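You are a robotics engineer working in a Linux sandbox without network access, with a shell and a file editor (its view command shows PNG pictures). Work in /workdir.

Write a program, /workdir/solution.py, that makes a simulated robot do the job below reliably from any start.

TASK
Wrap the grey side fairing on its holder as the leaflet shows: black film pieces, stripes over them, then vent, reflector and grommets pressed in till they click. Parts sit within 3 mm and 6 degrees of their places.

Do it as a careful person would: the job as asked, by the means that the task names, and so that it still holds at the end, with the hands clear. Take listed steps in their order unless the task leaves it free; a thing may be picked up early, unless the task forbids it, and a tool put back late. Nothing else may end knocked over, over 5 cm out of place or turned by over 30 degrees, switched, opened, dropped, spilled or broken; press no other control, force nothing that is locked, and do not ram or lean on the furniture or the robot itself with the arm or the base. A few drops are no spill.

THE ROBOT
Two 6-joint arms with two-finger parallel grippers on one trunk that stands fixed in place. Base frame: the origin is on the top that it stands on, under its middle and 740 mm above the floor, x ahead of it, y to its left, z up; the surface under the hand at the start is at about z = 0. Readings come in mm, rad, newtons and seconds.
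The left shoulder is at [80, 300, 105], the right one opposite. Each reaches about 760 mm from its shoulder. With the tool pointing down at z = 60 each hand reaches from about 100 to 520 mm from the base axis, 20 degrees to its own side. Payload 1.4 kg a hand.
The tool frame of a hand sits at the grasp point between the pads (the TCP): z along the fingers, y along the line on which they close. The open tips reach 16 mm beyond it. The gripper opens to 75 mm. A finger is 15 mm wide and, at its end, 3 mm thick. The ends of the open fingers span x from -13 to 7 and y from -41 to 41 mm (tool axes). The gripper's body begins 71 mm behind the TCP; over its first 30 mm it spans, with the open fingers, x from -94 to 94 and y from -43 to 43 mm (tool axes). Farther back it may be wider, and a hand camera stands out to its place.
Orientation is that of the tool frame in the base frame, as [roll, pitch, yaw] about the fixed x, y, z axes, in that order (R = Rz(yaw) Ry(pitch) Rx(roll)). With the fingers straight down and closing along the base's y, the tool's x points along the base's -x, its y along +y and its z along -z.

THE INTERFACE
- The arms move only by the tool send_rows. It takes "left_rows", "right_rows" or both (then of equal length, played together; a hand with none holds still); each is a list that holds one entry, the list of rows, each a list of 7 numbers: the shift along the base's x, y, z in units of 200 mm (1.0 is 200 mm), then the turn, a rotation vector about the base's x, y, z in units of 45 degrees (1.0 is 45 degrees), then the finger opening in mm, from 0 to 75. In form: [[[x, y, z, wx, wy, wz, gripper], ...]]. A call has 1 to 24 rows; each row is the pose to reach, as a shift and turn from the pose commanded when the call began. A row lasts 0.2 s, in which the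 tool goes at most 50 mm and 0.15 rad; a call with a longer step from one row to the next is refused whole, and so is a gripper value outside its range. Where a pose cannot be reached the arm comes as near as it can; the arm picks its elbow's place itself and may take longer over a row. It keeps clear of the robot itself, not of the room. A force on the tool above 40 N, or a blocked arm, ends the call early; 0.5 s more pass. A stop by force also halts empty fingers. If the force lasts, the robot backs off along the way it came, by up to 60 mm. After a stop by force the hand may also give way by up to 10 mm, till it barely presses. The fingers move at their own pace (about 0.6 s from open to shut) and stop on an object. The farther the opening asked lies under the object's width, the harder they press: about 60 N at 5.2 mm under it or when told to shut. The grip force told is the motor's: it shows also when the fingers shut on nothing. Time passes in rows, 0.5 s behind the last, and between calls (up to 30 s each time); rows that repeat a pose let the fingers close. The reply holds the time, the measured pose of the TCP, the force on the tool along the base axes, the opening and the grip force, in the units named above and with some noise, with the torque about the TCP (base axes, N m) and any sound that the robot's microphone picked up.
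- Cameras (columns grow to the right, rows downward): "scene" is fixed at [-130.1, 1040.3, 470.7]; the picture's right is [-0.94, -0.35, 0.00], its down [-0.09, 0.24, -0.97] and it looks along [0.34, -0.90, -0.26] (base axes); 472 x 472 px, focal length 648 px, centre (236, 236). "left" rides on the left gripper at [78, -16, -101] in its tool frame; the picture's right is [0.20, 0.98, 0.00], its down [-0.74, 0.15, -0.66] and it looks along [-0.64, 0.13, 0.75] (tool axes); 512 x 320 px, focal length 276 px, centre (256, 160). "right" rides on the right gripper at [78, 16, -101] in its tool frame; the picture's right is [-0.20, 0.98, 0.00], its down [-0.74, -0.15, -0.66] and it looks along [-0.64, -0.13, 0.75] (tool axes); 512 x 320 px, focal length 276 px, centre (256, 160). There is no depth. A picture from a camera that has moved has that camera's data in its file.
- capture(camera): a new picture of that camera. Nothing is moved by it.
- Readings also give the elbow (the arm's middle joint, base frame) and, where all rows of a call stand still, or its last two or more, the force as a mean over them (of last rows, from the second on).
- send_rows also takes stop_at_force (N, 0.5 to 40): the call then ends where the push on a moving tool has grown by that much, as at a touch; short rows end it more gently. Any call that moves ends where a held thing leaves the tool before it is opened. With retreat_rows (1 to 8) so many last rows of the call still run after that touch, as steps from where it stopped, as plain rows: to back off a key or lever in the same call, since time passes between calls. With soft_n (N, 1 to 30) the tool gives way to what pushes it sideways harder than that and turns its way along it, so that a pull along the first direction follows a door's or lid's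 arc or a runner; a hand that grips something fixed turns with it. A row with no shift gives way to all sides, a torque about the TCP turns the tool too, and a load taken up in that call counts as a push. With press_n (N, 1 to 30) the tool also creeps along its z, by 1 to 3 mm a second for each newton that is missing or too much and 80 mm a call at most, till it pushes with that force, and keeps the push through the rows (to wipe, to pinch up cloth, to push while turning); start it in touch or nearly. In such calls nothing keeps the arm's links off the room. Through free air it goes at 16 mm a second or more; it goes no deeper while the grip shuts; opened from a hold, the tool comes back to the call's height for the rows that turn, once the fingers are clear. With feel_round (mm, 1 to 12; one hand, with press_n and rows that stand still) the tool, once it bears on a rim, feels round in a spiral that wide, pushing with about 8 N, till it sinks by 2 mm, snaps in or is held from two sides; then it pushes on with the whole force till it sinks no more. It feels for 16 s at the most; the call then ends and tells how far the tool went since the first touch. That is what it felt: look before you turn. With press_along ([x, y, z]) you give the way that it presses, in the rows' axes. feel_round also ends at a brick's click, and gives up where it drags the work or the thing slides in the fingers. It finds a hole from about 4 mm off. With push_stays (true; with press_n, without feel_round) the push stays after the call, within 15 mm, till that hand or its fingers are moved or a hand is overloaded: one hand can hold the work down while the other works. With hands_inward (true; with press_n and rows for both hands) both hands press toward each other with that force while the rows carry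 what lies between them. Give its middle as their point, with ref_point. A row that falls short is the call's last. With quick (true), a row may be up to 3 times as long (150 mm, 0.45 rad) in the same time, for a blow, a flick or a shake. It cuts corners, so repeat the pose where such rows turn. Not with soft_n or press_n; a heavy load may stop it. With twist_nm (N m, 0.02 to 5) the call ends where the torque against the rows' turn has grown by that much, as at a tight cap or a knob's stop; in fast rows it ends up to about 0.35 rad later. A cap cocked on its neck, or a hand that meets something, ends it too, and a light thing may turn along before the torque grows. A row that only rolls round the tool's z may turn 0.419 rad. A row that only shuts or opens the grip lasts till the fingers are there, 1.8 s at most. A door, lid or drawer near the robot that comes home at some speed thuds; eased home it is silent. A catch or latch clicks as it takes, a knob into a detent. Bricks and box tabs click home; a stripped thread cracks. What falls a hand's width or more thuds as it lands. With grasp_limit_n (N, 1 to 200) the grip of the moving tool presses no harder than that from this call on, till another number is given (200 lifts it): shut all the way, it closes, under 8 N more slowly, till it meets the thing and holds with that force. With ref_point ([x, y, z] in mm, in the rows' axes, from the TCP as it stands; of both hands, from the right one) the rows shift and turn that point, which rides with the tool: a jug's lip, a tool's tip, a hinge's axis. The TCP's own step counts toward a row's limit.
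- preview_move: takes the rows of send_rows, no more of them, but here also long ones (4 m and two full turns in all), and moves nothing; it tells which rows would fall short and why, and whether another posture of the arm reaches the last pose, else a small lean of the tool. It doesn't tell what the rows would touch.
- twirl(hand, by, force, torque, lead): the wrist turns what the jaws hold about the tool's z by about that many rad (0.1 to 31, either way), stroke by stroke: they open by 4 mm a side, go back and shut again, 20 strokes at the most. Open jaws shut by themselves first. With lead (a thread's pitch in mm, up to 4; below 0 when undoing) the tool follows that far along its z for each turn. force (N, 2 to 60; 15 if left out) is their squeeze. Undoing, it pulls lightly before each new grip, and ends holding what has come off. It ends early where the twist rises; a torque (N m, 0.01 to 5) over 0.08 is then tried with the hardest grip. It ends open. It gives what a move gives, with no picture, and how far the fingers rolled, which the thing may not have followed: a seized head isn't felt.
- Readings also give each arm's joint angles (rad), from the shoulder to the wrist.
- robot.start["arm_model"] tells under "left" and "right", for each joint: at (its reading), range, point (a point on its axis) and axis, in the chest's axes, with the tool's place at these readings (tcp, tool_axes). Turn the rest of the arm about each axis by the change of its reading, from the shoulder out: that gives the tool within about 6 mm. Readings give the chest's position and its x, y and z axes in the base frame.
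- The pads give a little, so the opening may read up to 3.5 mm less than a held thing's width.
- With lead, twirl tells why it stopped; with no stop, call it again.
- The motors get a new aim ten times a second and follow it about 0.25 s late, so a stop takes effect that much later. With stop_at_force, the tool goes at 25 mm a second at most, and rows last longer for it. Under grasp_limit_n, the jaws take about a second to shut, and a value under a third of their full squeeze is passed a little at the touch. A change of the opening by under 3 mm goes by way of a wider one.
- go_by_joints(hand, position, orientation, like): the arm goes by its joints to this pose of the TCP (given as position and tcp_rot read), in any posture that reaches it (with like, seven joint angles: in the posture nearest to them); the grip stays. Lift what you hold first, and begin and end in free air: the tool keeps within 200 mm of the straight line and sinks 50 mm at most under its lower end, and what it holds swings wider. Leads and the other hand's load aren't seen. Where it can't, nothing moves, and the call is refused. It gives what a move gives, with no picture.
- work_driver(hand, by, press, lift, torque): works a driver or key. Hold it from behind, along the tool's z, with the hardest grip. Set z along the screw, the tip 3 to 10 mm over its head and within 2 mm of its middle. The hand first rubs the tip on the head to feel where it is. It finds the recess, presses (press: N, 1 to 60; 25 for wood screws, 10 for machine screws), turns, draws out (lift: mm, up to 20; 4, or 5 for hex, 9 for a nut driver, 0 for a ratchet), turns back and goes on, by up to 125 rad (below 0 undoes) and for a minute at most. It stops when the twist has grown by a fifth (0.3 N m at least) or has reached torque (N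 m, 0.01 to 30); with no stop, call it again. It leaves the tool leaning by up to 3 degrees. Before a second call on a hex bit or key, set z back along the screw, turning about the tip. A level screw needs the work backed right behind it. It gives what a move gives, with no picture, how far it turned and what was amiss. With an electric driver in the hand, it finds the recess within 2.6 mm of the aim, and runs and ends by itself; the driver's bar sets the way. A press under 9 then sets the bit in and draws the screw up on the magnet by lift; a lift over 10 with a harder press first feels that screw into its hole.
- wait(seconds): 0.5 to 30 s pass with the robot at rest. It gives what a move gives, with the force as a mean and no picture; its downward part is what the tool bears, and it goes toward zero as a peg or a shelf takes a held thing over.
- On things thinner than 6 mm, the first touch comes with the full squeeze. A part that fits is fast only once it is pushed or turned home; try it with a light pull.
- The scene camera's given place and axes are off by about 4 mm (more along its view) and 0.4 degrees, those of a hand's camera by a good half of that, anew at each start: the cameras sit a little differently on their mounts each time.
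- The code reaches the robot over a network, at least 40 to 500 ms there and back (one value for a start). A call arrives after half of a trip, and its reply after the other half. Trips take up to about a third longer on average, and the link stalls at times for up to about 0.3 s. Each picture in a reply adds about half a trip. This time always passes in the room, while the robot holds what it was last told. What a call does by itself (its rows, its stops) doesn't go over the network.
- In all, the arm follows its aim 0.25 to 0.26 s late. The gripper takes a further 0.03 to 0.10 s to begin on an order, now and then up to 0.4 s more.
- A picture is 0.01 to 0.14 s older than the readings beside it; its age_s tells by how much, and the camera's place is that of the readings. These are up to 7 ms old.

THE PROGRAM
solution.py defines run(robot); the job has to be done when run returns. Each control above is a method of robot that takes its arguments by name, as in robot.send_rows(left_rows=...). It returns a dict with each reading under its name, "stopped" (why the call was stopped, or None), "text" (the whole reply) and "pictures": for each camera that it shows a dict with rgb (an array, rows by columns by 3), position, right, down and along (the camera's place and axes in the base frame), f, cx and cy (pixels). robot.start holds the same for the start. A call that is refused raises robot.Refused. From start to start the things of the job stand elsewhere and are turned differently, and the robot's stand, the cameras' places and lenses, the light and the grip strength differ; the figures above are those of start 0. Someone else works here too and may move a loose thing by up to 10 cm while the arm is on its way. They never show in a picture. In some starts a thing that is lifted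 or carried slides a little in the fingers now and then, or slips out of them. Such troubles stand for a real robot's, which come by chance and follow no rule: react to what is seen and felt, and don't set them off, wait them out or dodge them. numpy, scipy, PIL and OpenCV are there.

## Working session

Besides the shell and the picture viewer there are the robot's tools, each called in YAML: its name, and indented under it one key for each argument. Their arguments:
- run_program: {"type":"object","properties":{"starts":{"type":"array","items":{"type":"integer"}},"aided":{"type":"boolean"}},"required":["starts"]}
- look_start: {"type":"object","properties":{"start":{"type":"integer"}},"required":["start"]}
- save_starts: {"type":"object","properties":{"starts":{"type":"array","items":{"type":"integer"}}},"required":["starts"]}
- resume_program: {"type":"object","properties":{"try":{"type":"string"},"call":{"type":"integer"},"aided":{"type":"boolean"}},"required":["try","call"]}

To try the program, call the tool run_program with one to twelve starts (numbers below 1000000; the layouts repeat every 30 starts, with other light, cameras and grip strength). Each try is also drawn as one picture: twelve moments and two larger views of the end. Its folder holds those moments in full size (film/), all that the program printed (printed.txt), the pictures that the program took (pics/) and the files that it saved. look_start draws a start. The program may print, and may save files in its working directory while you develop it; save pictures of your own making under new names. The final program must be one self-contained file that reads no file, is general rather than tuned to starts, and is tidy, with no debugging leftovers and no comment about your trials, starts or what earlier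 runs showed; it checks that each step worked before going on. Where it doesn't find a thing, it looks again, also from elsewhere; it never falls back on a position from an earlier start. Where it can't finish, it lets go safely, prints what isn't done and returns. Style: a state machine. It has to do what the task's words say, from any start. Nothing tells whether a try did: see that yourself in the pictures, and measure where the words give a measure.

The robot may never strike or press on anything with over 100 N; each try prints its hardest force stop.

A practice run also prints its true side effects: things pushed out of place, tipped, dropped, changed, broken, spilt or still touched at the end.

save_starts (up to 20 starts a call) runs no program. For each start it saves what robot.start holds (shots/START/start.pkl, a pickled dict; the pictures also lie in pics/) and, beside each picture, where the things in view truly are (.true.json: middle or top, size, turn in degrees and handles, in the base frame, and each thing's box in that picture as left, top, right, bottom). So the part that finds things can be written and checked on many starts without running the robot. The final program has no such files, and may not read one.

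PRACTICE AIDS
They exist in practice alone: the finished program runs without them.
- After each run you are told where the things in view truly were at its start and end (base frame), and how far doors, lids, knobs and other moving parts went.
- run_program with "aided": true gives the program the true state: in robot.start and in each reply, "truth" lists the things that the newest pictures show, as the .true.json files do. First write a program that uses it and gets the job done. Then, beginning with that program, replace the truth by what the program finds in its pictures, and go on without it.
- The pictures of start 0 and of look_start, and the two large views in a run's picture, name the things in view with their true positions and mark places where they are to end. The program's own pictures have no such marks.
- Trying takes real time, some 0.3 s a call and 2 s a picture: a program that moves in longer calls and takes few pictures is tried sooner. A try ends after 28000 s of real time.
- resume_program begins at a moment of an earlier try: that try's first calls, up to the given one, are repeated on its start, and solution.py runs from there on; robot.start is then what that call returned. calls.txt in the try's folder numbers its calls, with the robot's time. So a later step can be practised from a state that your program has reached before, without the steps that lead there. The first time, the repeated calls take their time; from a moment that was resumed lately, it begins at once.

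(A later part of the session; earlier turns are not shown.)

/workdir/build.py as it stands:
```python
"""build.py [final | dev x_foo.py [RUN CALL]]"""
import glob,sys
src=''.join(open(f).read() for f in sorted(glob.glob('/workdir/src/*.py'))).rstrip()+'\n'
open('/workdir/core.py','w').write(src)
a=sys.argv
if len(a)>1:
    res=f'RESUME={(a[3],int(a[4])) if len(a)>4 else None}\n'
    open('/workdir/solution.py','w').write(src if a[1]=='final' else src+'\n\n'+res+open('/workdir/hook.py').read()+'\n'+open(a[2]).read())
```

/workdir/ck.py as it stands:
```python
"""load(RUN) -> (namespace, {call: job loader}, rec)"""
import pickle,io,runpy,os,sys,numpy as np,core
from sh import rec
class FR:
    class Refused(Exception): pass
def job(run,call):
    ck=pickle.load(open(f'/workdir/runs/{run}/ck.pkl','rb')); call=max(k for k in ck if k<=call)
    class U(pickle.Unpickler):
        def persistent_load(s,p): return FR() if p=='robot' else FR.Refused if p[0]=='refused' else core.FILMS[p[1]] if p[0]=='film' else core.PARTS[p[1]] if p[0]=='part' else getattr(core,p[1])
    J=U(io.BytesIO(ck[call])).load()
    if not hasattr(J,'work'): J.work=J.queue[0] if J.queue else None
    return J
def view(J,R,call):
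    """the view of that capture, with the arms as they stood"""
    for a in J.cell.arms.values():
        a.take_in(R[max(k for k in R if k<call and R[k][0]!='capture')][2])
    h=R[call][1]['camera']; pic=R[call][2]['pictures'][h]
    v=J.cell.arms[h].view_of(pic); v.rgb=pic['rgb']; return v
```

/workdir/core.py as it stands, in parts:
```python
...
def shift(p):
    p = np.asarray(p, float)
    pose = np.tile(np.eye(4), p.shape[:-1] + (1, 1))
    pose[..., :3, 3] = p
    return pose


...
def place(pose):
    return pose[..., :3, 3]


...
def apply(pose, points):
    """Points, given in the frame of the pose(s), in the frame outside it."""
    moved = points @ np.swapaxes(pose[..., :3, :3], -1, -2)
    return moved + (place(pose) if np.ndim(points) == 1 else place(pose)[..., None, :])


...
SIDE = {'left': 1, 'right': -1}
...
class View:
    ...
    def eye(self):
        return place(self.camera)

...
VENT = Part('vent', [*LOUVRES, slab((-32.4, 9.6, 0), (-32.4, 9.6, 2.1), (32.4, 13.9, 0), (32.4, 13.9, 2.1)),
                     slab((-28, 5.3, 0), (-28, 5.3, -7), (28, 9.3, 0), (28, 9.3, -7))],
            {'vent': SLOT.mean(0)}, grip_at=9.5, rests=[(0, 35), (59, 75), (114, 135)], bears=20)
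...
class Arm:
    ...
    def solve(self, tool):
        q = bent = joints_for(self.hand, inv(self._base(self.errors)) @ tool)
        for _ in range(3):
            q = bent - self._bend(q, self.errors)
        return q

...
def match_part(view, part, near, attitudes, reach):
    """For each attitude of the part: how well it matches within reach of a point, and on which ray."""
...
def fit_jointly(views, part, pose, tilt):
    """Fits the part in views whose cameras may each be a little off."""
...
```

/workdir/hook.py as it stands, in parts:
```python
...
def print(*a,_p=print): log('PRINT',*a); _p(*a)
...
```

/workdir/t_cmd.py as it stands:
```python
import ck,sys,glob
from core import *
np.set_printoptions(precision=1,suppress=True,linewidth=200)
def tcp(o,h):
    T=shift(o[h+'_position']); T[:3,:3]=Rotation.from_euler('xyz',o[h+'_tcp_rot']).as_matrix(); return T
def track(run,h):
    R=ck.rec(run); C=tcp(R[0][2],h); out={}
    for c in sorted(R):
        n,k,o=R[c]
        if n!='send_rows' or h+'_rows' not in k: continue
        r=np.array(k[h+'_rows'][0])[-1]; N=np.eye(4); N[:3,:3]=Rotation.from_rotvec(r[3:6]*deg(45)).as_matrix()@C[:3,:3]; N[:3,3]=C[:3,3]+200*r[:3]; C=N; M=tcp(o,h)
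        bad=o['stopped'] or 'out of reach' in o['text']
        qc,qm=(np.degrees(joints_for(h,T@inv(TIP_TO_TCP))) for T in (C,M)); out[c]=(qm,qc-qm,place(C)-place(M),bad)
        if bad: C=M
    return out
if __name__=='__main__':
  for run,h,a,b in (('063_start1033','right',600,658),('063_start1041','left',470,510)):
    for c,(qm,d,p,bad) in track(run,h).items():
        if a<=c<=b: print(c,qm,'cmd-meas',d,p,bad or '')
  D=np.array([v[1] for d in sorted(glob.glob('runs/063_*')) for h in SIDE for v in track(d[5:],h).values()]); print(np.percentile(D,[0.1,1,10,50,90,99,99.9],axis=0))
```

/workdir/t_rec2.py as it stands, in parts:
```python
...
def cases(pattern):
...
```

```bash
cd /workdir && timeout 300 python3 t_cmd.py 2>&1 | tail -42 | cut -c1-150; sed -n 837,850p runs/063_start1033/log.txt | cut -c1-170; sed -n '346,362p;430,434p' runs/063_start1041/log.txt | cut -c1-170
```

```text
600 [ 53.4  29.3  80.7  63.4  -2.1 -36.3] cmd-meas [-0.  -0.2  0.1 -0.3 -0.2  0.1] [0.  1.  0.6] 
601 [ 53.3  28.8  75.1  69.2  -2.1 -36.3] cmd-meas [-0.2 -0.2 -0.7  0.6 -0.2 -0.1] [ 0.7 -0.1  4.3] 
602 [ 54.3  26.6  77.5  69.3  -2.2 -52.8] cmd-meas [ 0.3 -0.3 -0.   0.2  0.3 -0.1] [-0.9  0.3  2.4] 
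603 [ 54.6  26.7  80.7  66.4  -1.8 -52.6] cmd-meas [ 0.  -0.   0.1 -0.4  0.  -0.1] [ 0.6  1.  -0.5] 
604 [ 54.4  26.7  81.   65.9  -2.1 -52.9] cmd-meas [-0.2 -0.2 -0.1 -0.2 -0.2 -0.1] [1.3 0.5 1.8] 
605 [ 54.7  26.7  82.4  64.1  -1.8 -52.3] cmd-meas [-0.1  0.2  0.2 -0.3 -0.  -0.2] [ 0.4 -0.  -2.4] 
606 [ 54.6  26.7  82.3  64.2  -1.9 -52.3] cmd-meas [ 0.1 -0.2 -0.3  0.1  0.1 -0. ] [0.3 0.9 2.7] 
607 [ 54.4  26.4  81.   65.9  -1.9 -52.8] cmd-meas [-0.2 -0.1 -0.9  0.7 -0.3 -0.1] [0.8 0.7 4.6] 
608 [ 54.3  26.3  77.8  69.3  -1.9 -53. ] cmd-meas [-0.2 -0.2 -0.8  0.6 -0.3  0. ] [0.7 0.4 4.8] 
609 [-11.9 -19.7 100.6  58.1  -0.2 -17.5] cmd-meas [-0.2  0.2  0.  -0.5  0.1  0.3] [ 1.7 -1.2 -0.2] 
646 [ 62.3  60.4  24.9  74.8 -12.3 100.6] cmd-meas [ 0.1  3.  -5.4 13.7 -0.5  0.2] [-20.3 -34.4 -13.7] 
647 [ 62.3  59.   34.9  78.8 -12.9 100.5] cmd-meas [-0.1 -0.1 -0.4 10.1 -0.2 -0. ] [-17.5 -33.8  -0. ] 
649 [ 62.4  57.4  34.8  78.5 -12.7 100.9] cmd-meas [-0.1  1.5 -3.7 11.5  0.2 -0.1] [-15.1 -31.7  -1.3] 
651 [ 62.7  57.8  37.7  79.5 -12.7 101.1] cmd-meas [ 0.1  0.6 -1.4  6.4  0.1 -0. ] [-10.  -18.6  -0.7] 
652 [ 62.9  56.4  41.2  77.6 -12.5 101.3] cmd-meas [ 0.3  0.9 -0.5  0.5 -0.1 -0. ] [-3.  -0.2 -5.6] 
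654 [ 62.9  57.1  40.2  77.3 -12.7 101. ] cmd-meas [ 0.5  2.2 -0.6 -4.5 -0.5  0.3] [  1.9  17.7 -13.2] 
656 [ 63.5  60.2  38.5  70.4 -13.1 101.1] cmd-meas [ 0.2  1.  -0.3 -1.9 -0.   0.7] [ 1.   7.4 -5.7] 
658 [ 63.5  60.3  38.5  69.8 -13.1 101.3] cmd-meas [ 0.2  0.9 -0.3 -1.2 -0.   0.4] [ 0.2  4.8 -6. ] 
484 [-36.   58.   31.5  77.2   7.5  56.7] cmd-meas [-0.1  0.6 -0.3  4.   0.3  0.4] [-14.    8.4  -5. ] 
486 [-25.6  38.   72.4  58.2  22.3 -95. ] cmd-meas [ 0.1  0.3 -0.4  0.3 -0.1 -0. ] [ 1.2  1.  -0.9] 
487 [ -21.    39.4   73.4   57.8   22.2 -103.3] cmd-meas [ 0.   0.3 -0.1  0.2 -0.5 -0.3] [ 0.3  1.4 -2.7] 
489 [-34.8  45.1  56.2  60.9  -5.9 -37.5] cmd-meas [ 0.1  0.3 -0.4  0.2 -0.3  0.4] [ 1.4  1.2 -0.9] 
491 [-35.8  58.4  28.7  76.6   9.   49.5] cmd-meas [-0.3 -0.4 -0.8  6.2  0.1  0.2] [-20.7  11.8   3.9] 
492 [-36.3  56.5  29.5  77.8   8.5  49.3] cmd-meas [-0.   1.8 -3.8 11.9 -0.1 -0.2] [-32.6  24.2  -1.9] 
494 [-36.3  56.4  29.9  78.2   8.5  49.3] cmd-meas [ 0.8  1.3 -0.8 14.1  0.3  0.6] [-43.4  38.9  -8.9] True
496 [-35.7  53.   37.4  80.2   8.8  49.6] cmd-meas [ 0.2  2.9 -5.9  1.3  0.2  0.2] [10.5 -5.8  2.3] 
498 [-35.5  55.8  35.6  79.8   8.8  49.1] cmd-meas [ 0.1 -0.4 -0.3 -4.1  0.2 -0.4] [ 15.2 -10.6   6.1] 
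499 [-35.9  52.7  44.1  77.5   8.9  48.7] cmd-meas [ -0.2  -0.6   0.4 -10.4   0.1  -0.3] [ 33.8 -26.7   5.8] 
501 [-35.9  53.2  43.4  71.3   8.6  47.1] cmd-meas [ -0.3   0.3   0.2 -10.4  -0.5  -0.2] [ 33.9 -26.    4.4] 
503 [-35.9  53.1  43.8  71.7   8.9  49.2] cmd-meas [-0.1 -0.  -0.1 -9.9  0.4  0.3] [ 33.1 -26.2   7.5] 
505 [-36.   53.   43.2  72.3   9.   49.4] cmd-meas [  0.    0.1   0.6 -10.5   0.4   0.2] [ 33.6 -25.2   3.4] 
506 [-35.3  56.   28.9  75.8   9.   48.9] cmd-meas [ 0.1 -0.5  3.1 -4.4  0.3  0.2] [ 8.  -5.8 -7.2] 
507 [-39.9  44.2  57.2  71.2   0.7  64.8] cmd-meas [ 1.   0.3 -0.3 -9.7  2.8  2.5] [ 33.9 -26.7   3.4] 
509 [-19.9  31.6  78.2  46.   29.6 -77.4] cmd-meas [ -3.3  17.4 -33.5  21.1  -8.7   0.3] [ 34.8 -23.8  -1.8] 
510 [-17.7  35.   84.7  42.2  34.4 -98.6] cmd-meas [ -2.8  18.2 -36.2  25.8  -5.8   2.8] [ 32.9 -24.8   0.3] 
[[ -1.1  -1.   -3.5 -10.4  -3.2  -3.1]
 [ -0.5  -0.8  -1.2  -1.9  -1.4  -0.8]
 [ -0.3  -0.5  -0.5  -0.7  -0.4  -0.4]
 [  0.    0.   -0.   -0.   -0.   -0. ]
 [  0.3   0.6   0.6   0.5   0.4   0.4]
 [  0.6   2.1   1.7   2.1   1.3   0.9]
 [  1.1   3.    2.5  10.7   3.5   3.6]]
[644] STATE approach grommet t 1550.4
[644] plan grommet right grommet 2 cost 0.3 lean 10 roll 0 op 34 pick z [-0.14  0.12 -0.98] x [-0.75  0.63  0.18] place z [ 0.01 -0.17 -0.98] x [ 0.05 -0.98  0.17] [ 317.
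[648]    fit locate_part 57/57 [ 0.11  0.27  0.84 -0.   -0.01  0.  ]
[648] locate [0.7 1.6 0.2] True 
[650]    fit locate_part 53/53 [-0.45  0.78  0.65  0.    0.    0.  ]
[650] locate [ 0.8 -0.9  0.2] True 
[650] STATE take grommet t 1568.1
[653]    fit locate_part 44/44 [-0.02  0.08 -0.12 -0.02 -0.01 -0.  ]
[653] locate [1.1 1.4 0.2] True 
[655]    fit locate_part 42/42 [-0.62 -0.28 -1.08 -0.01 -0.   -0.  ]
[655] locate [0.3 1.8 0. ] True 
[657]    fit locate_part 22/62 [ 3.19  1.41 -1.69 -0.    0.   -0.  ]
[657] locate [ 6.1 11.   2.8] False 
[658] Traceback (most recent call last):
[490] STATE approach vent t 1067.9
[490] plan vent left vent cost 1.4 lean -10 roll 0 op 38 pick z [ 0.03 -0.15 -0.99] x [ 0.    0.99 -0.15] place z [ 0.   -0.17 -0.98] x [-0.    0.98 -0.17] [301. -67.  42
[493]    fit locate_part 96/102 [ 5.76  0.06 -7.15 -0.04 -0.02 -0.01]
[493] locate [ 2.9 -1.  -0. ] True 
[494]   ! send_rows ['left_rows'] left hand out of reach, approached as far as the arm can: row 1 (row 1: joint 4 at its end (1 is at the shoulder); short by 7.0 mm and 0
[495]    fit locate_part 95/106 [ 2.92  0.68 -6.33  0.   -0.16  0.11]
[495] locate [1.3 0.2 0. ] True 
[497]    fit locate_part 80/108 [ 3.18  1.03 -5.44 -0.05 -0.06  0.9 ]
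[497] locate [ 4.3 -1.9  0.5] True 
[497] STATE take vent t 1081.6
[500]    fit locate_part 59/79 [ 1.59  0.64 -5.59  0.01 -0.    1.41]
[500] locate [-2.2  0.8 -0.5] True 
[502]    fit locate_part 79/114 [ 5.57 -0.81 -5.09 -0.09 -0.01 -2.29]
[502] locate [ 0.7 -0.7  0.1] True 
[504]    fit locate_part 84/123 [ 5.41  0.02 -4.97 -0.04 -0.07  0.95]
[504] locate [-0.4  0.3 -0.1] True 
[506] PRINT Trouble: the vent is not in the fingers
[513] STATE approach vent t 1109.7
[513] plan vent left vent cost 20.7 lean -10 roll 0 op 38 pick z [ 0.03 -0.16 -0.99] x [ 0.    0.99 -0.16] place z [ 0.   -0.17 -0.98] x [-0.    0.98 -0.17] [301. -67.  4
[516] STATE take vent t 1121.6
[520]   ! send_rows ['left_rows'] stopped in row 2 (left hand): the held thing left the tool; the commanded pose is now the measured one
[522] PRINT Trouble: the vent is not in the fingers
```

```bash
cd /workdir && cat > t_q4.py <<'E'
from t_cmd import *
rows=[]
for d in sorted(glob.glob('runs/063_*')):
    for h in SIDE:
        for c,(qm,dq,p,bad) in track(d[5:],h).items():
            if qm[3]>72 or qm[2]<45: rows.append((d[-4:],h[0],c,qm,dq))
last=None
for r in rows:
    if last is None or r[:2]!=last[:2] or r[2]-last[2]>6 or abs(r[4][3])>2.5: print(r[0],r[1],r[2],r[3],r[4][1:4])
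    last=r
E
timeout 300 python3 t_q4.py | cut -c1-110 | head -70
```

```text
1022 l 4 [-60.  -10.6  86.6  78.5  -1.3 -35.3] [ 0.1 -0.1  0.4]
1022 l 17 [-51.2  16.6  74.7  77.7   6.4 -21.4] [ 0.3 -0.1  0.2]
1022 l 458 [-55.3  25.7  73.7  74.7   0.2  -0.1] [-0.3  0.3 -0.1]
1022 l 469 [-27.1  57.2  32.9  75.6   5.9  55.1] [-1.1  3.1 -1.5]
1022 l 496 [-42.2  -0.5  96.6  77.5  21.  -52. ] [-0.2  0.   0.4]
1022 l 505 [-16.4  24.5  66.7  78.9  25.1 -55.7] [ 0.4  0.1 -0.1]
1022 l 513 [-17.4  21.3  73.1  76.6  27.3 -73. ] [ 0.2  0.2 -0.3]
1022 l 531 [-56.7  40.6  55.3  76.    7.6  54.6] [ 1.6 -2.3  1.2]
1022 l 541 [-56.5  44.   49.4  79.3   7.8  54.7] [0.1 0.1 0.1]
1022 r 24 [ 51.4 -37.7 110.3  73.7   0.7  35.5] [-0.4  0.6  0.1]
1022 r 40 [ 27.5   8.4  90.5  78.7 -23.7  -4.1] [ 0.6 -0.5  0.5]
1022 r 183 [21.1 24.5 88.8 73.4 -9.6 96.9] [-0.5  0.  -0. ]
1022 r 192 [ 25.1  24.7  87.8  73.1 -10.1 101.3] [ 0.  -0.4  0.3]
1022 r 274 [52.1 42.7 57.5 76.7  4.9 96.4] [-0.5  1.2 -0.8]
1022 r 382 [ 24.9  26.6  86.3  73.7 -14.1 101.3] [-0.1  0.1 -0.1]
1022 r 389 [ 26.1  27.2  85.4  73.7 -13.8 102.6] [-0.1 -0.5  0.1]
1022 r 461 [ 31.8 -10.2 112.5  72.  -30.8 101.5] [-0.5  0.5  0.1]
1022 r 499 [ 58.   -6.1 111.1  77.1  35.1 -99.1] [0.4 0.2 0. ]
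1022 r 508 [  6.2  17.2  83.4  72.9 -31.5  55.4] [-0.1  0.2 -0.2]
1022 r 553 [ 34.3  33.3  83.9  74.6  18.8 -61.1] [ 0.1  0.1 -0.1]
1022 r 601 [56.7 23.7 91.9 73.8 -2.3  3.7] [ 0.5 -0.5  0.4]
1022 r 627 [17.2 53.7 38.4 78.4 19.7 14.1] [ 1.2 -1.1  0.2]
1023 l 4 [-59.5 -10.6  86.8  78.6  -1.1 -34.8] [-0.1  0.1  0.1]
1023 l 20 [-43.6  13.1  81.5  73.6  15.8  -3.2] [ 0.3 -0.4  0.5]
1023 l 456 [-54.5  26.9  72.1  75.8   2.1  -1. ] [-0.2  0.3  0. ]
1023 l 466 [-64.2 -26.9 117.5  75.9 -20.  103.1] [-0.5  0.5  0.1]
1023 l 498 [-20.2  25.3  68.   76.2  28.3 -78.3] [ 0.4 -0.5  0.5]
1023 l 565 [-47.8  56.8  42.   39.6  14.7  39.3] [-0.6  1.9 -1.2]
1023 l 630 [-37.9  55.9  39.7  76.6 -12.1  98.4] [-0.3  1.  -0.6]
1023 l 667 [-12.9  53.   32.3  84.9  14.   88.7] [ 0.1  0.4 -0.4]
1023 l 714 [-49.2  31.1  84.1  77.7  13.3 -15.5] [ 0.2 -0.1  0.3]
1023 r 25 [ 52.  -37.3 110.6  72.9   1.2  36.1] [ 0.3 -0.3  0.1]
1023 r 40 [ 33.9   5.   90.4  74.3 -20.   45.5] [ 0.5 -0.5  0.5]
1023 r 206 [ 36.   38.3  67.1  73.8 -18.2 104.6] [-0.   0.1 -0. ]
1023 r 271 [ 70.2  29.7  73.3  72.7  18.3 -64.1] [0.3 0.1 0.3]
1023 r 402 [ 43.1  24.9  78.5  76.1  -2.8 -50.1] [-0.4  0.1 -0.1]
1023 r 459 [ 30.1  -1.3 102.9  77.4 -36.1  88.7] [0.1 0.3 0.2]
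1023 r 495 [ 50.7  17.9  80.2  79.8  27.  -67.2] [ 0.6 -0.5  0.4]
1023 r 552 [ 18.   42.2  56.6  79.9  -5.6 -59.9] [ 0.5 -0.4  0.3]
1023 r 582 [ 48.9  51.6  41.6  73.3  15.8 -72.6] [ 1.3 -1.9  1.5]
1023 r 603 [ 58.1  33.4  79.8  80.6 -11.4   9.7] [ 0.6 -0.4  0.4]
1023 r 729 [31.4 36.6 63.7 74.9 -3.  17.9] [ 0.5 -0.1  0.5]
1023 r 739 [31.2 39.1 63.6 76.4 -3.8 23.3] [-0.3 -0.2  0.1]
1027 l 4 [-59.7 -10.4  86.5  78.5  -1.3 -34.8] [-0.1 -0.1  0.4]
1027 l 22 [-57.9  44.   38.6  73.2  18.9 -41.3] [ 0.7 -0.8  0.5]
1027 l 131 [-68.4  58.2  43.1  42.3  -3.1 -91.6] [2.7 0.9 4. ]
1027 l 157 [-54.   51.4  37.8  34.3  36.   92.8] [ 0.4 -0.3  0.3]
1027 l 315 [ -57.2   58.    33.    54.6   22.7 -100.4] [ 0.1  0.5 -0.5]
1027 l 359 [-63.2  65.   36.6  31.9  -5.2 -86.6] [2.2 3.3 6.4]
1027 l 365 [-67.4  61.6  43.5  28.8  -7.8 -89.4] [3.  1.9 7.1]
1027 l 479 [-63.3  57.3  42.   49.1   5.6 -89.1] [2.1 2.5 2. ]
1027 l 627 [-18.3  -2.5 103.8  78.3  32.2 -76.9] [ 0.  -0.   0.5]
1027 l 658 [ 27.5  16.3  85.9  75.   36.5 -57.2] [ 0.1 -0.1  0. ]
1027 r 25 [ 12.6 -19.2 108.6  81.8  -5.3  20.8] [-0.2  0.3  0.2]
1027 r 71 [-14.7 -18.5 120.2  75.4 -45.3 -20.8] [0.3 0.  0.3]
1027 r 79 [-17.1 -18.8 121.8  72.1 -40.2 -21.4] [-0.1  0.5  0. ]
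1027 r 133 [-14.  -14.4  89.2  72.7   0.4 -17.7] [ 0.8 -0.9  0.4]
1027 r 189 [ -7.9  13.7 101.2  72.2  -0.2  96.9] [ 0.1 -0.4  0.2]
1027 r 202 [-10.9  19.2  95.   73.2  -3.9  64.6] [ 0.4 -0.6  0.6]
1027 r 219 [13.7 18.2 96.  72.2 -5.9 89.4] [-0.3 -0.4  0.2]
1027 r 247 [ -3.5  13.6 106.4  73.  -39.4  41. ] [-0.1  0.5  0.1]
1027 r 269 [22.9 14.5 97.5 74.8 10.1 83.1] [-0.1 -0.4  0.5]
1027 r 282 [33.5 20.8 92.8 75.4  9.  94.1] [-0.5 -0.3  0.2]
1027 r 312 [-42.2  20.2 114.3  79.4 -64.7 -47. ] [ 0.3 -0.3  0.3]
1027 r 337 [-45.2  23.5 113.4  73.3 -60.4 -47.2] [ 0.1 -0.1  0.1]
1027 r 367 [-13.6 -13.9  88.8  72.8   0.5 -17.8] [ 0.7 -0.9  0.6]
1027 r 395 [-29.    6.4 116.2  73.1 -38.5 100. ] [ 0.1  0.2 -0.1]
1027 r 408 [ -5.3  13.2 102.6  73.6  -7.9 100.2] [ 0.1 -0.1  0. ]
1027 r 416 [ -3.9  13.2 103.2  72.9  -8.1 101.9] [-0.4 -0.4  0.4]
1027 r 468 [-28.7  14.1 119.3  72.1 -54.8 -51.6] [-0.1 -0.   0.1]Traceback (most recent call last):
  File "/workdir/t_q4.py", line 9, in <module>
    if last is None or r[:2]!=last[:2] or r[2]-last[2]>6 or abs(r[4][3])>2.5: print(r[0],r[1],r[2],r[3],r[4][1:4])
                                                                              ~~~~~^^^^^^^^^^^^^^^^^^^^^^^^^^^^^^^
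BrokenPipeError: [Errno 32] Broken pipe
```

```bash
cd /workdir && grep -nE "Trouble|\] plan (grommet|vent|refl)|examine" runs/063_start1043/log.txt | cut -c1-190 | tail -22; cat t_rec2.py; cat t_pplan.py | head -50
```

```text
656:[577] examine grommet [ 484. -281.   11.] ('grommet', array([ 489.6, -294.4,    0.1]), 'tilt 1')
658:[577] plan grommet right grommet 3 cost 1.1 lean 10 roll 0 op 33 pick z [-0.05 -0.17 -0.98] x [-0.17 -0.97  0.17] place z [-0.17  0.03 -0.98] x [-0.97  0.16  0.17] [249. -89.  24.]
660:[580] PRINT Trouble: the grommet is no longer where it was
663:[586] examine grommet [ 490. -294.    7.] None
753:[594] examine grommet [ 544. -302.   11.] ('grommet', array([ 545.4, -302.2,    0.6]), 'tilt 88')
755:[594] plan grommet right None cost 22.5 lean -120 roll 0 op 27 pick z [ 0.44 -0.4  -0.8 ] x [-0.86  0.06 -0.5 ] place z [-0.25  0.43 -0.87] x [ 0.43 -0.75 -0.5 ] [190. -80.   9.]
855:[615] examine grommet [189. -79.   9.] ('grommet', array([189. , -84.5,   7.4]), 'tilt 66')
857:[615] plan grommet right grommet 3 cost 9.2 lean 40 roll 0 op 27 pick z [ 0.08 -0.48 -0.88] x [-0.65  0.65 -0.41] place z [ 0.37 -0.52 -0.77] x [ 0.44 -0.62  0.64] [249. -89.  24.]
1002:[724] examine grommet [ 433. -559.   11.] ('grommet', array([ 431.8, -561.3,    0.3]), 'tilt 1')
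1004:[724] plan grommet right grommet 1 cost 41.0 lean -10 roll 0 op 27 pick z [ 0.16  0.   -0.99] x [-0.99 -0.03 -0.16] place z [ 0.17  0.05 -0.98] x [-0.95 -0.26 -0.17] [ 386. -169.   24.]
1014:[736] PRINT Trouble: the grommet is not in the fingers
1105:[745] examine grommet [ 432. -561.    7.] ('grommet', array([ 462.1, -547.1,    3. ]), 'tilt 92')
1107:[745] PRINT Trouble: neither arm can take the grommet where it lies
1198:[754] examine grommet [ 462. -548.    8.] ('grommet', array([ 462.6, -546.7,    1.2]), 'tilt 91')
1200:[754] PRINT Trouble: neither arm can take the grommet where it lies
1291:[763] examine grommet [ 463. -548.    7.] ('grommet', array([ 462.6, -546.1,    1.8]), 'tilt 80')
1293:[763] plan grommet right None cost 82.9 lean -100 roll 0 op 33 pick z [ 0.1  -0.34 -0.93] x [-0.02  0.94 -0.35] place z [-0.3  -0.52 -0.8 ] x [ 0.4   0.69 -0.6 ] [ 230. -540.    8.]
1300:[783] examine grommet [ 230. -541.    9.] None
1391:[797] examine grommet [ 468. -542.   11.] ('grommet', array([ 470. , -544. ,   -0.1]), 'tilt 90')
1393:[797] PRINT Trouble: neither arm can take the grommet where it lies
1484:[806] examine grommet [ 470. -545.    7.] ('grommet', array([ 469.8, -543.6,    0.3]), 'tilt 85')
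1486:[806] PRINT Trouble: neither arm can take the grommet where it lies
import sys,ck,core,re,glob,pickle,os
from core import *
np.set_printoptions(precision=1,suppress=True,linewidth=200)
def cases(pattern):
    for d in sorted(glob.glob('runs/'+pattern)):
        run=d.split('/')[1]; R=ck.rec(run); L=open(d+'/log.txt').read()
        for m in re.finditer(r'\[(\d+)\] examine (\w+) \[([^\]]+)\]',L):
            call=int(m.group(1)); near=vec(*map(float,m.group(3).split())); J=ck.job(run,call-1); c=J.cell
            prev=max(int(x) for x in re.findall(r'\[(\d+)\] (?:scan|STATE|examine)',L) if int(x)<call)
            views=[]
            for k in range(prev+1,call+1):
                if R[k][0]=='capture':
                    v=ck.view(J,R,k); v.cover([apply(block @ film.on_liner, film.outline) for hand, block in c.blocks.items() for film in c.films_on(hand)], 7)
                    views.append(c.bench.blank_out(v,max(near[2]+3,21)))
            T=[t for t in R[call][2].get('truth',[]) if any(k in t['name'] for k in ('grommet','refl','vent'))]
            t=min(T,key=lambda t:norm(vec(*t['centre'])-near)) if T else None
            yield run,call,m.group(2),near,views,(t['name'].split()[1],t['tilt'],round(norm(vec(*t['centre'])-near))) if t else None
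if __name__=='__main__':
  for run,call,name,near,views,t in cases(sys.argv[1]):
    out=[]
    for p in PARTS:
        if p.round==(name!='vent'):
            core.DBG=[]; s,P=recognise(views,p,near); out.append(sorted(core.DBG,key=lambda x:-x[2])[:(1 if p.round else 4)])
    print(run[9:],call,name[0],t,len(views),str(out).replace('np.float64','').replace('np.int64',''),flush=True)
"""plans and viewpoints for all parts at their true places (upright assumed)"""
from scene import *
import sys,time
def home(c):
    for a in c.arms.values(): a.q=a.solve(frame(vec(330,380*SIDE[a.hand],210),-X,vec(.55,.15*SIDE[a.hand],-.82)))
def views(c,part,point):
    out=''
    def look(points,distance,toward,level=21):
        for arm in c.search.arms_for(points.mean(0)):
            t=arm.viewpoint(points,distance,toward,WIDE)
            if t is not None: got.append('%d%s'%(np.degrees(np.arccos(unit(place(t@arm.mount)-point)[2])),'f'*(distance>200))); return 1
    got=[]; c.search.look=look
    import core; core.recognise=lambda *a:None
    c.search.examine(part,point); return '/'.join(got)
if __name__=='__main__':
  for i in map(int,sys.argv[1:] or range(30)):
    c=cell(i); out=[]; c.search.bare[:]=True
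    for part in PARTS:
        for t in [t for t in c.things if part.name in t['name']]:
            home(c); w=PartWork(c,part); w.pose=shift(t['centre'])@turn(Z,deg(t['yaw']))@shift(-part.middle); v=views(c,part,vec(*t['centre'][:2],11))
            try: w.plan()
            except Trouble: out.append(f"{part.name[0]}FAIL{vec(*t['centre']).round()}"); continue
            out.append(part.name[0]+w.arm.hand[0]+('-RELAY' if w.hole is None else '')+(' c%.0f l%.0f'%(w.pick.cost,np.degrees(w.pick.lean)) if w.pick.cost>1.5 else '')+('r' if w.pick.roll else '')+(' '+v if v.count('/')<2 or 'f' in v else ''))
            a=w.arm
            try: a.q=a.route(a.solve(w.taking@shift(-28*Z)),w.pick.opening)[-1]; a.route(a.solve(shift(33*Z)@w.goal@w.grasp),20)
            except Trouble: out[-1]+=' NOWAY'
            if w.hole: c.done[w.hole]=0
    print(i,'|'.join(out),flush=True)
```

```bash
cd /workdir && grep -E "Trouble|\] plan (grommet|vent|refl)|examine|locate \[|locate None|in_hand" runs/063_start1046/log.txt | cut -c1-170 | head -30; cat src/c_see.py | sed -n 1,244p
```

```text
[486] examine vent [436. -19.  11.] ('vent', array([434.1, -20.3,  13.1]), 'tilt 1')
[486] plan vent right vent cost 9.1 lean -10 roll 0 op 38 pick z [-0.03  0.17 -0.99] x [ 0.07 -0.98 -0.17] place z [-0.    0.17 -0.98] x [ 0.   -0.98 -0.17] [326.  29.  4
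[489] locate [2.3 3.6 0.3] True 
[492] locate [-1.  -1.4 -0.2] False 
[494] locate [ 1.5 -0.9  0.1] False 
[496] locate [-2.   0.8 -0.2] True 
[498] PRINT Trouble: the vent is not in the fingers
[505] examine vent [434. -20.  16.] ('vent', array([433.5, -22.5,  14.6]), 'tilt 5')
[505] plan vent left vent cost 4.0 lean -10 roll 0 op 38 pick z [-0.02 -0.26 -0.97] x [-0.02  0.97 -0.25] place z [ 0.   -0.17 -0.98] x [-0.    0.98 -0.17] [326.  29.  42
[509] locate [ 7.7 -0.3 -0. ] False 
[511] locate [-0. -0. -0.] False 
[514] locate [ 1.6 -3.9  0.3] True 
[516] locate [-3.4  3.1 -0.5] False 
[518] locate [ 1.3 -0.3  0.1] False 
[520] PRINT Trouble: the vent is not in the fingers
[528] examine vent [434. -22.  17.] None
[671] examine vent [ 477. -215.   11.] None
[820] examine vent [424. 293.  11.] None
[967] examine vent [ 173. -275.   11.] None
[975] examine vent [479. 113.  11.] None
[976] examine vent [ 476. -214.   11.] None
[976] PRINT Trouble: no loose vent is to be seen
# ---------------------------------------------------------------------------------- pictures

WIDTH, HEIGHT = 512, 320
WOOD = vec(1.22, 1.04, 0.74)
# What marks an edge: weights on the rise, from inside to outside, of brightness, warmth and redness.
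DARK = [(3.3, 0, 0)] * 2
BRIGHT = [(-3.3, 0, 0)] * 2
CREASE = [(9, 0, 0), (-9, 0, 0)]
GREY = [(0, 3.5, 0)] * 2
WOODEN = [(0, -3.5, 0)] * 2
DARK_GREY = [(3.3, 0, 0), (0, 3.5, 0)]
RED = [(0, 0, -1.5)] * 2
TEAL = [(0, 0, 1.8)] * 2
ORANGE = [(0, -1.2, 0)] * 2


def sample(image, pixels):
    """The image at pixels[n, ..., 2]."""
    flat = (pixels.reshape(len(pixels), -1, 2) - 0.5).astype(np.float32)
    values = cv2.remap(image, flat[..., 0], flat[..., 1], cv2.INTER_LINEAR, borderMode=cv2.BORDER_REPLICATE)
    return values.reshape(pixels.shape[:-1] + image.shape[2:])


def fill(image, polygon, value=1):
    points = np.round((np.clip(polygon, -4000, 4000) - 0.5) * 8).astype(np.int32)
    cv2.fillConvexPoly(image, cv2.convexHull(points), value, cv2.LINE_8, 3)


def wood_colour(rgb):
    """Colour of the bench in this picture, or None if too little of it shows."""
    pixels = cv2.blur(rgb, (3, 3))[::3, ::3].reshape(-1, 3) + 3.0
    warm, red = np.log(pixels[:, 0] / pixels[:, 2]), np.log(pixels[:, 0] / pixels[:, 1])
    wood = (warm > 0.34) & (warm < 0.75) & (red > 0.08) & (red < 0.36) & (pixels[:, 1] > 30)
    return np.median(pixels[wood], 0) if wood.mean() > 0.05 else None


class View:
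    """A picture as brightness (the bench is 1), warmth and redness, with its camera's pose."""

    def __init__(self, rgb, wood, focal, camera):
        r, g, b = cv2.split((rgb * (WOOD / wood)).astype(np.float32))
        self.layers = np.dstack([(r + g + b) / 3, cv2.GaussianBlur(r - b, (0, 0), 0.6),
                                 cv2.GaussianBlur(r - g, (0, 0), 0.6)])
        self.focal, self.camera = focal, camera
        self.covered = np.zeros((HEIGHT, WIDTH), np.uint8)

    @property
    def eye(self):
        return place(self.camera)

    def depth(self, points):
        return (points - self.eye) @ self.camera[:3, 2]

    def project(self, points):
        p = (points - self.eye) @ self.camera[:3, :3]
        return p[..., :2] / np.maximum(p[..., 2:], 1) * self.focal + (WIDTH / 2, HEIGHT / 2)

    def ray(self, pixels):
        flat = (pixels - vec(WIDTH / 2, HEIGHT / 2)) / self.focal
        return unit(flat @ self.camera[:3, :2].T + self.camera[:3, 2])

    def on_level(self, pixels, z):
        ray = self.ray(pixels)
        return self.eye + ray * (z - self.eye[2]) / np.minimum(ray[..., 2:], -1e-3)

    def shows(self, points, border=3):
        """Which points are in the picture and not behind the robot."""
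        pixels = self.project(points)
        inside = ((pixels > border) & (pixels < (WIDTH - border, HEIGHT - border))).all(-1)
        column, row = np.moveaxis(np.where(inside[..., None], pixels, 0).astype(int), -1, 0)
        return inside & (self.depth(points) > 20) & (self.covered[row, column] == 0)

    def cover(self, pieces, grow):
        mask = np.zeros_like(self.covered)
        for piece in pieces:
            if self.depth(piece).max() > 10:
                fill(mask, self.project(piece))
        self.covered |= cv2.dilate(mask, np.ones((2 * grow + 1,) * 2, np.uint8))

    def without(self, pieces, grow):
        """A copy of the view with these pieces covered."""
        view = copy.copy(self)
        view.covered = self.covered.copy()
        view.cover(pieces, grow)
        return view

    def colours(self, pixels=None):
        """Brightness, and warmth and redness relative to it, at the pixels or in the whole picture."""
        smooth = cv2.GaussianBlur(self.layers, (0, 0), 0.8)
        light, warm, red = np.moveaxis(smooth if pixels is None else sample(smooth, pixels), -1, 0)
        return light, warm / (light + 0.1), red / (light + 0.1)


class Edges:
    """Points on a model's edges, each with its direction, the way out and the kind of its contrast."""

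    def __init__(self, points, along, outward, kinds):
        self.points, self.along, self.outward = points, along, outward
        self.kinds = np.broadcast_to(kinds, (len(points), 2, 3))

    def __getitem__(self, chosen):
        return Edges(self.points[chosen], self.along[chosen], self.outward[chosen], self.kinds[chosen])

    def __len__(self):
        return len(self.points)

    @classmethod
    def join(cls, several):
        return cls(*(np.concatenate([getattr(e, name) for e in several])
                     for name in ('points', 'along', 'outward', 'kinds')))

    @classmethod
    def line(cls, a, b, kind, spacing, up=Z):
        """The edge from a to b of a face that lies on its left."""
        t = spaced(a, b, spacing, 2)[:-1, None]
        along = np.tile(unit(b - a), (len(t), 1))
        return cls(a + t * (b - a), along, unit(np.cross(along, up)), kind)

    @classmethod
    def polygon(cls, points, kind, spacing, up=Z):
        return cls.join([cls.line(a, b, kind, spacing, up) for a, b in sides(points)])

    @classmethod
    def circle(cls, centre, radius, kind, count=12):
        outward = apply(turn(Z, np.arange(count) * 2 * np.pi / count), X)
        return cls(centre + radius * outward, np.cross(Z, outward), outward, kind)

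    @classmethod
    def outline(cls, pieces, kinds, view, pose, spacing=2.5):
        """The silhouette of convex pieces at that pose, a point every few pixels."""
        flat = [view.project(apply(pose, piece)) for piece in pieces]
        hulls = [cv2.convexHull(u.astype(np.float32), returnPoints=False)[:, 0] for u in flat]
        eye = apply(inv(pose), view.eye)
        found = []
        for piece, u, hull, kind in zip(pieces, flat, hulls, kinds):
            following = np.roll(hull, -1)
            ends = np.r_[0, np.cumsum(norm(u[following] - u[hull]))]
            at = np.arange(spacing / 2, min(ends[-1], 3000), spacing)
            k = np.searchsorted(ends, at) - 1
            a, b = piece[hull[k]], piece[following[k]]
            points = a + ((at - ends[k]) / np.diff(ends)[k])[:, None] * (b - a)
            found.append(cls(points, unit(b - a), unit(np.cross(b - a, points - eye)), kind))
        edges = cls.join(found)
        pixel = np.median(norm(edges.points - eye)) / view.focal
        probe = view.project(apply(pose, edges.points + 1.5 * pixel * edges.outward))
        free = np.ones(len(edges), bool)
        for u, hull in zip(flat, hulls):
            a, side = u[hull], u[np.roll(hull, -1)] - u[hull]
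            off = probe[:, None] - a
            free &= (side[:, 0] * off[..., 1] - side[:, 1] * off[..., 0]).min(1) < 0
        return edges[free]

    def at(self, pose):
        r = pose[:3, :3].T
        return Edges(apply(pose, self.points), self.along @ r, self.outward @ r, self.kinds)

    def facing(self, eye):
        return (unit(eye - self.points) * self.outward).sum(-1)


def search_edges(view, edges, reach):
    """Looks across each edge for its contrast: the edge's normal in the picture, how many pixels
    out the contrast lies, and whether it was found."""
    pixels = view.project(edges.points)
    along = unit(view.project(edges.points + 0.5 * edges.along) - pixels)
    normal = along[:, ::-1] * (1, -1)
    normal *= np.sign(((view.project(edges.points + 0.5 * edges.outward) - pixels) * normal).sum(1))[:, None]
    offsets = np.arange(-reach - 1.5, reach + 1.6, 0.5)
    spots = pixels[:, None] + offsets[:, None] * normal[:, None]
    profile = sample(view.layers, spots[:, :, None] + vec(-1, 0, 1)[:, None] * along[:, None, None]).mean(2)
    rise, offsets = profile[:, 4:] - profile[:, :-4], offsets[2:-2]
    score = np.einsum('nsc,nkc->nsk', rise, edges.kinds).max(-1)
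    contrast = score / (0.5 * (profile[:, 4:, 0] + profile[:, :-4, 0]) + 0.15)
    peak = (score[:, 1:-1] >= score[:, :-2]) & (score[:, 1:-1] >= score[:, 2:])
    liking = np.minimum(contrast, 1.2 + 0.2 * contrast) * np.exp(-0.5 * (offsets / reach) ** 2)
    best = np.argmax(liking[:, 1:-1] * peak, 1) + 1
    rows = np.arange(len(best))
    before, here, after = (score[rows, best + k] for k in (-1, 0, 1))
    fine = 0.25 * (before - after) / np.minimum(before - 2 * here + after, -1e-6)
    return normal, offsets[best] + np.clip(fine, -0.5, 0.5), peak[rows, best - 1] & (contrast[rows, best] > 0.35)


def best_step(slopes, misses, found, reach, prior, strayed):
    """A robust least-squares step toward found edges, its information, and how many of them then agree."""
    step = np.zeros(len(prior))
    for scale in (reach / 2, reach / 3, reach / 5, reach / 5):
        weights = found / (1 + ((misses - slopes @ step) / scale) ** 2) / max(0.6, reach / 3) ** 2
        info = (slopes.T * weights) @ slopes
        step = np.linalg.solve(info + prior, slopes.T @ (weights * misses) - prior @ strayed)
    return step, info, int((found & (abs(misses - slopes @ step) < 1)).sum())


class Fit:
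    """Fits a model's pose to the edges in some views.

    edges_in(view, pose) gives the edges, in the model's frame, that the view should show. spread is
    how far the pose may stray from the first guess (shift and turn, model axes), and reaches are
    the search widths in pixels, one for each round.
    """

    def __init__(self, views, edges_in, pose, spread, reaches):
        self.pose, prior = pose, np.diag(1 / np.square(spread))
        for reach in reaches:
            rows = [self._measure(view, edges_in(view, self.pose), reach) for view in views]
            slopes, misses, found = (np.concatenate(column) for column in zip(*rows))
            step, self.info, self.found = best_step(slopes, misses, found, reach, prior, step_of(inv(pose) @ self.pose))
            self.pose = self.pose @ nudge(step)
        self.seen = len(found)
        self.share = self.found / max(self.seen, 1)

    def _measure(self, view, edges, reach):
        edges = edges[view.shows(apply(self.pose, edges.points))]
        if not len(edges):
            return np.zeros((0, 6)), np.zeros(0), np.zeros(0, bool)
        placed = edges.at(self.pose)
        normal, misses, found = search_edges(view, placed, reach)
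        pixels = view.project(placed.points)
        slope = np.stack([((view.project(placed.points + 0.1 * axis) - pixels) * normal).sum(1) / 0.1
                          for axis in self.pose[:3, :3].T], 1)
        return np.c_[slope, np.cross(edges.points, slope)], misses, found


def match_plan(view, z, low, high, evidence, pattern, headings, cell=4.0):
    """Finds a pattern on the level z within an area: its best pose and how well it matches.

    evidence(light, warm, red) rates the picture's colours; pattern holds (polygon, weight) pairs,
    each drawn over the ones before it.
    """
    x, y = np.meshgrid(np.arange(low[0], high[0], cell), np.arange(low[1], high[1], cell))
    points = np.dstack([x, y, np.full(x.shape, z)])
    plan = (evidence(*view.colours(view.project(points))) * view.shows(points)).astype(np.float32)
    half = int(max(norm(polygon[:, :2]).max() for polygon, _ in pattern) / cell) + 1
    best = (None, -np.inf)
    for heading in headings:
        kernel = np.zeros((2 * half + 1,) * 2, np.float32)
        for polygon, weight in pattern:
            fill(kernel, apply(turn(Z, heading), polygon)[:, :2] / cell + half + 0.5, weight)
        score = cv2.filter2D(plan, -1, kernel / abs(kernel).sum(), borderType=cv2.BORDER_CONSTANT)
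        spot = np.unravel_index(score.argmax(), score.shape)
        if score[spot] > best[1]:
            best = shift(points[spot] * (1, 1, 0)) @ turn(Z, heading), score[spot]
    return best
```

```bash
cd /workdir && grep -lE "examine vent.*tilt ([2-9][0-9]|1[0-9][0-9])" runs/0[56]*/log.txt | tr '\n' ' '; cat > t_rec3.py <<'E'
from t_rec2 import *
def cands(views, part, near):
    def match(attitudes, reach):
        scores, rays = map(np.array, zip(*(match_part(view, part, near, attitudes, reach) for view in views)))
        across = np.eye(3) - rays[..., None] * rays[..., None, :]
        pull = sum(a @ view.eye for a, view in zip(across, views)) + 0.01 * near
        return scores.mean(0), np.linalg.solve(across.sum(0) + 0.01 * np.eye(3), pull[..., None])[..., 0]
    scores, middles = match(part.attitudes[::3], 24)
    near = middles[scores.argmax()]
    scores, middles = match(part.attitudes, 8)
    upright = part.attitudes[:, 2, 2] > 0.99
    out=[]
    for k in [*np.argsort(-scores * upright)[:1 + 2 * (not part.round)], *np.argsort(-scores * ~upright)[:5]]:
        pose = shift(middles[k]) @ part.attitudes[k] @ shift(-part.middle)
        fit = fit_jointly(views, part, pose, 0.02 if upright[k] else 0.15)
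        mid=apply(fit.pose,part.middle)
        s2=np.mean([match_part(v,part,mid,[shift(-place(fit.pose))@fit.pose],5)[0][0] for v in views])
        out.append((int(upright[k]),round(float(np.degrees(np.arccos(np.clip(fit.pose[2,2],-1,1))))),round(100*float(scores[k])),round(100*fit.share),round(100*float(s2))))
    return out
if __name__=='__main__':
  for pat in sys.argv[1:]:
    for run,call,name,near,views,t in cases(pat):
        if name=='vent' and views:
            o=cands(views,VENT,near); u=max(o[:3],key=lambda c:c[3]+c[4]); n=sorted(o[3:],key=lambda c:-c[3]-c[4])
            print(run[:3],run[9:],call,t,len(views),'U',u[1:],'N',[x[1:] for x in n[:3]],flush=True)
E
(timeout 200 python3 t_rec3.py '063_start102*' > /tmp/a.txt 2>&1 &  timeout 200 python3 t_rec3.py '063_start10[34]*' > /tmp/b.txt 2>&1; wait); cat /tmp/a.txt /tmp/b.txt | cut -c1-160
```

```text
063 1022 474 ('vent', 0, 4) 3 U (1, 72, 86, 82) N [(177, 78, 65, 81), (34, 76, 66, 74), (25, 78, 51, 80)]
063 1023 474 ('vent', 0, 11) 3 U (3, 88, 97, 89) N [(179, 86, 83, 87), (24, 85, 67, 86), (154, 85, 66, 86)]
063 1027 499 ('vent', 0, 2) 3 U (3, 84, 90, 85) N [(179, 82, 90, 84), (23, 84, 70, 86), (20, 80, 72, 82)]
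063 1028 500 ('vent', 0, 4) 3 U (6, 84, 90, 92) N [(170, 83, 91, 91), (169, 81, 91, 91), (34, 83, 84, 89)]
063 1029 512 ('vent', 0, 5) 3 U (1, 78, 96, 86) N [(177, 76, 78, 81), (176, 75, 75, 82), (147, 74, 77, 80)]
063 1033 473 ('vent', 0, 7) 3 U (3, 83, 92, 87) N [(175, 82, 94, 87), (155, 80, 83, 85), (19, 80, 74, 86)]
063 1033 513 ('vent', 13, 11) 3 U (3, 74, 75, 82) N [(171, 75, 76, 85), (17, 75, 77, 81), (163, 74, 77, 81)]
063 1041 490 ('vent', 0, 16) 3 U (2, 74, 62, 66) N [(178, 71, 56, 59), (27, 78, 44, 69), (27, 74, 45, 64)]
063 1041 513 ('vent', 0, 17) 3 U (2, 54, 61, 45) N [(175, 52, 58, 46), (148, 51, 48, 43), (155, 53, 40, 49)]
063 1041 529 ('vent', 0, 46) 3 U (0, 53, 71, 68) N [(155, 62, 58, 75), (29, 63, 55, 74), (56, 60, 50, 71)]
063 1043 480 ('vent', 0, 2) 3 U (4, 81, 90, 89) N [(173, 80, 92, 89), (173, 78, 92, 89), (172, 79, 91, 89)]
063 1045 479 ('vent', 0, 19) 3 U (1, 76, 77, 75) N [(21, 80, 62, 81), (178, 75, 65, 76), (158, 78, 58, 80)]
063 1045 501 ('vent', 0, 18) 3 U (3, 76, 85, 75) N [(178, 76, 77, 76), (21, 74, 65, 76), (150, 76, 64, 76)]
063 1046 486 ('vent', 59, 9) 3 U (1, 76, 58, 75) N [(175, 74, 55, 74), (160, 74, 51, 73), (67, 73, 47, 72)]
063 1046 505 ('vent', 90, 8) 3 U (1, 68, 58, 67) N [(64, 70, 41, 70), (65, 69, 39, 71), (124, 69, 37, 69)]
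063 1046 528 ('grommet', 0, 149) 3 U (64, -16, 8, -15) N [(1, -23, 14, -21), (2, -22, 8, -22), (0, -22, 6, -23)]
063 1046 820 ('reflector', 0, 71) 3 U (0, 10, 62, 9) N [(98, 11, 32, 9), (57, 12, 24, 12), (92, 12, 23, 12)]
063 1046 967 ('grommet', 0, 63) 3 U (1, 43, 33, 40) N [(66, 56, 32, 56), (25, 53, 34, 49), (65, 55, 23, 52)]
063 1046 975 ('reflector', 0, 117) 3 U (0, 5, 29, 7) N [(72, 16, 34, 18), (88, 16, 33, 18), (65, 17, 29, 20)]
063 1047 459 ('vent', 0, 5) 3 U (1, 87, 87, 90) N [(173, 85, 80, 88), (16, 81, 70, 86), (159, 81, 69, 85)]
063 1049 511 ('vent', 0, 4) 3 U (7, 87, 83, 88) N [(171, 87, 80, 88), (27, 84, 76, 85), (147, 84, 76, 84)]
```

```bash
cd /workdir && python3 build.py >/dev/null; (timeout 280 python3 t_pplan.py $(seq 0 14) > /tmp/a.txt 2>&1 & timeout 280 python3 t_pplan.py $(seq 15 29) > /tmp/b.txt 2>&1; wait); cat /tmp/a.txt /tmp/b.txt | cut -c1-150; cat scene.py | head -40; cat x_part.py
```

```text
Traceback (most recent call last):
  File "/workdir/t_pplan.py", line 20, in <module>
    home(c); w=PartWork(c,part); w.pose=shift(t['centre'])@turn(Z,deg(t['yaw']))@shift(-part.middle); v=views(c,part,vec(*t['centre'][:2],11))
                                                                                                        ~~~~~^^^^^^^^^^^^^^^^^^^^^^^^^^^^^^^^^
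  File "/workdir/t_pplan.py", line 14, in views
    c.search.examine(part,point); return '/'.join(got)
    ~~~~~~~~~~~~~~~~^^^^^^^^^^^^
  File "/workdir/core.py", line 2066, in examine
    matches = [(*recognise(views, kind, point), kind) for kind in PARTS if views and kind.round == part.round]
               ^^^^^^^^^^^^^^^^^^^^^^^^^^^^^^^^^^^^^^
TypeError: Value after * must be an iterable, not NoneType
Traceback (most recent call last):
  File "/workdir/t_pplan.py", line 20, in <module>
    home(c); w=PartWork(c,part); w.pose=shift(t['centre'])@turn(Z,deg(t['yaw']))@shift(-part.middle); v=views(c,part,vec(*t['centre'][:2],11))
                                                                                                        ~~~~~^^^^^^^^^^^^^^^^^^^^^^^^^^^^^^^^^
  File "/workdir/t_pplan.py", line 14, in views
    c.search.examine(part,point); return '/'.join(got)
    ~~~~~~~~~~~~~~~~^^^^^^^^^^^^
  File "/workdir/core.py", line 2066, in examine
    matches = [(*recognise(views, kind, point), kind) for kind in PARTS if views and kind.round == part.round]
               ^^^^^^^^^^^^^^^^^^^^^^^^^^^^^^^^^^^^^^
TypeError: Value after * must be an iterable, not NoneType
"""a Cell with the true poses of a layout, for planning tests"""
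from core import *
import pickle, tl
np.set_printoptions(precision=2,suppress=True,linewidth=200)
FIX={7:(318,-241),13:(318,9),17:(318,9),26:(318,9)}
RB={8:(451,-378,-96),21:(454,-399,-87),23:(459,-430,-90)}
class R:
    def __init__(s,i): s.start=pickle.load(open(f'/workdir/shots/{i}/start.pkl','rb'))
def cell(i,cls=Cell):
    c=cls(R(i)); T=tl.things(i); f=[t for t in T if 'grey side' in t['name']]
    if f: F=shift([*f[0]['centre'][:2],0])
    else:
        for n,off in (('slotted rack',(67,-524)),('fittings board',(157,11)),('side fairing leaflet',(351,11))):
            g=[t for t in T if t['name']==n]
            if g: F=shift([*(vec(*g[0]['centre'][:2])-off),0]); break
    if i in FIX: F=shift([*FIX[i],0])
    c.calibration.fairing=F@turn(Z,deg(-90)); c.bench.set_fairing(c.fairing); del c.bench.solids['unknown']
    for t in T:
        if t['name']=='liner block':
            h='left' if t['centre'][1]>F[1,3] else 'right'; c.blocks[h]=shift([*t['centre'][:2],0])@turn(Z,deg(t['yaw']+90)); c.bench.set_block(h,c.blocks[h])
    if i in RB: c.set_block('right',shift([*RB[i][:2],0])@turn(Z,deg(RB[i][2]+90)))
    c.things=T
    return c

def why(a,q,opening):
    c,r=a.balls(q[None],opening); d={n:(s.distance(c[0])-r) for n,s in a.bench.solids.items()}; n=min(d,key=lambda n:d[n].min())
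    return f'q {np.degrees(q).round()} jroom {joint_room(q):.2f} room {a.room(q[None],opening,alone=True)[0]:.1f} {n} {d[n].min():.1f} ball {d[n].argmin()}/{len(r)}'

@dev
def run(robot):
    job=make_job(robot)
    if not RESUME: job.queue[1:]=job.queue[7:]
    drive(job)
```

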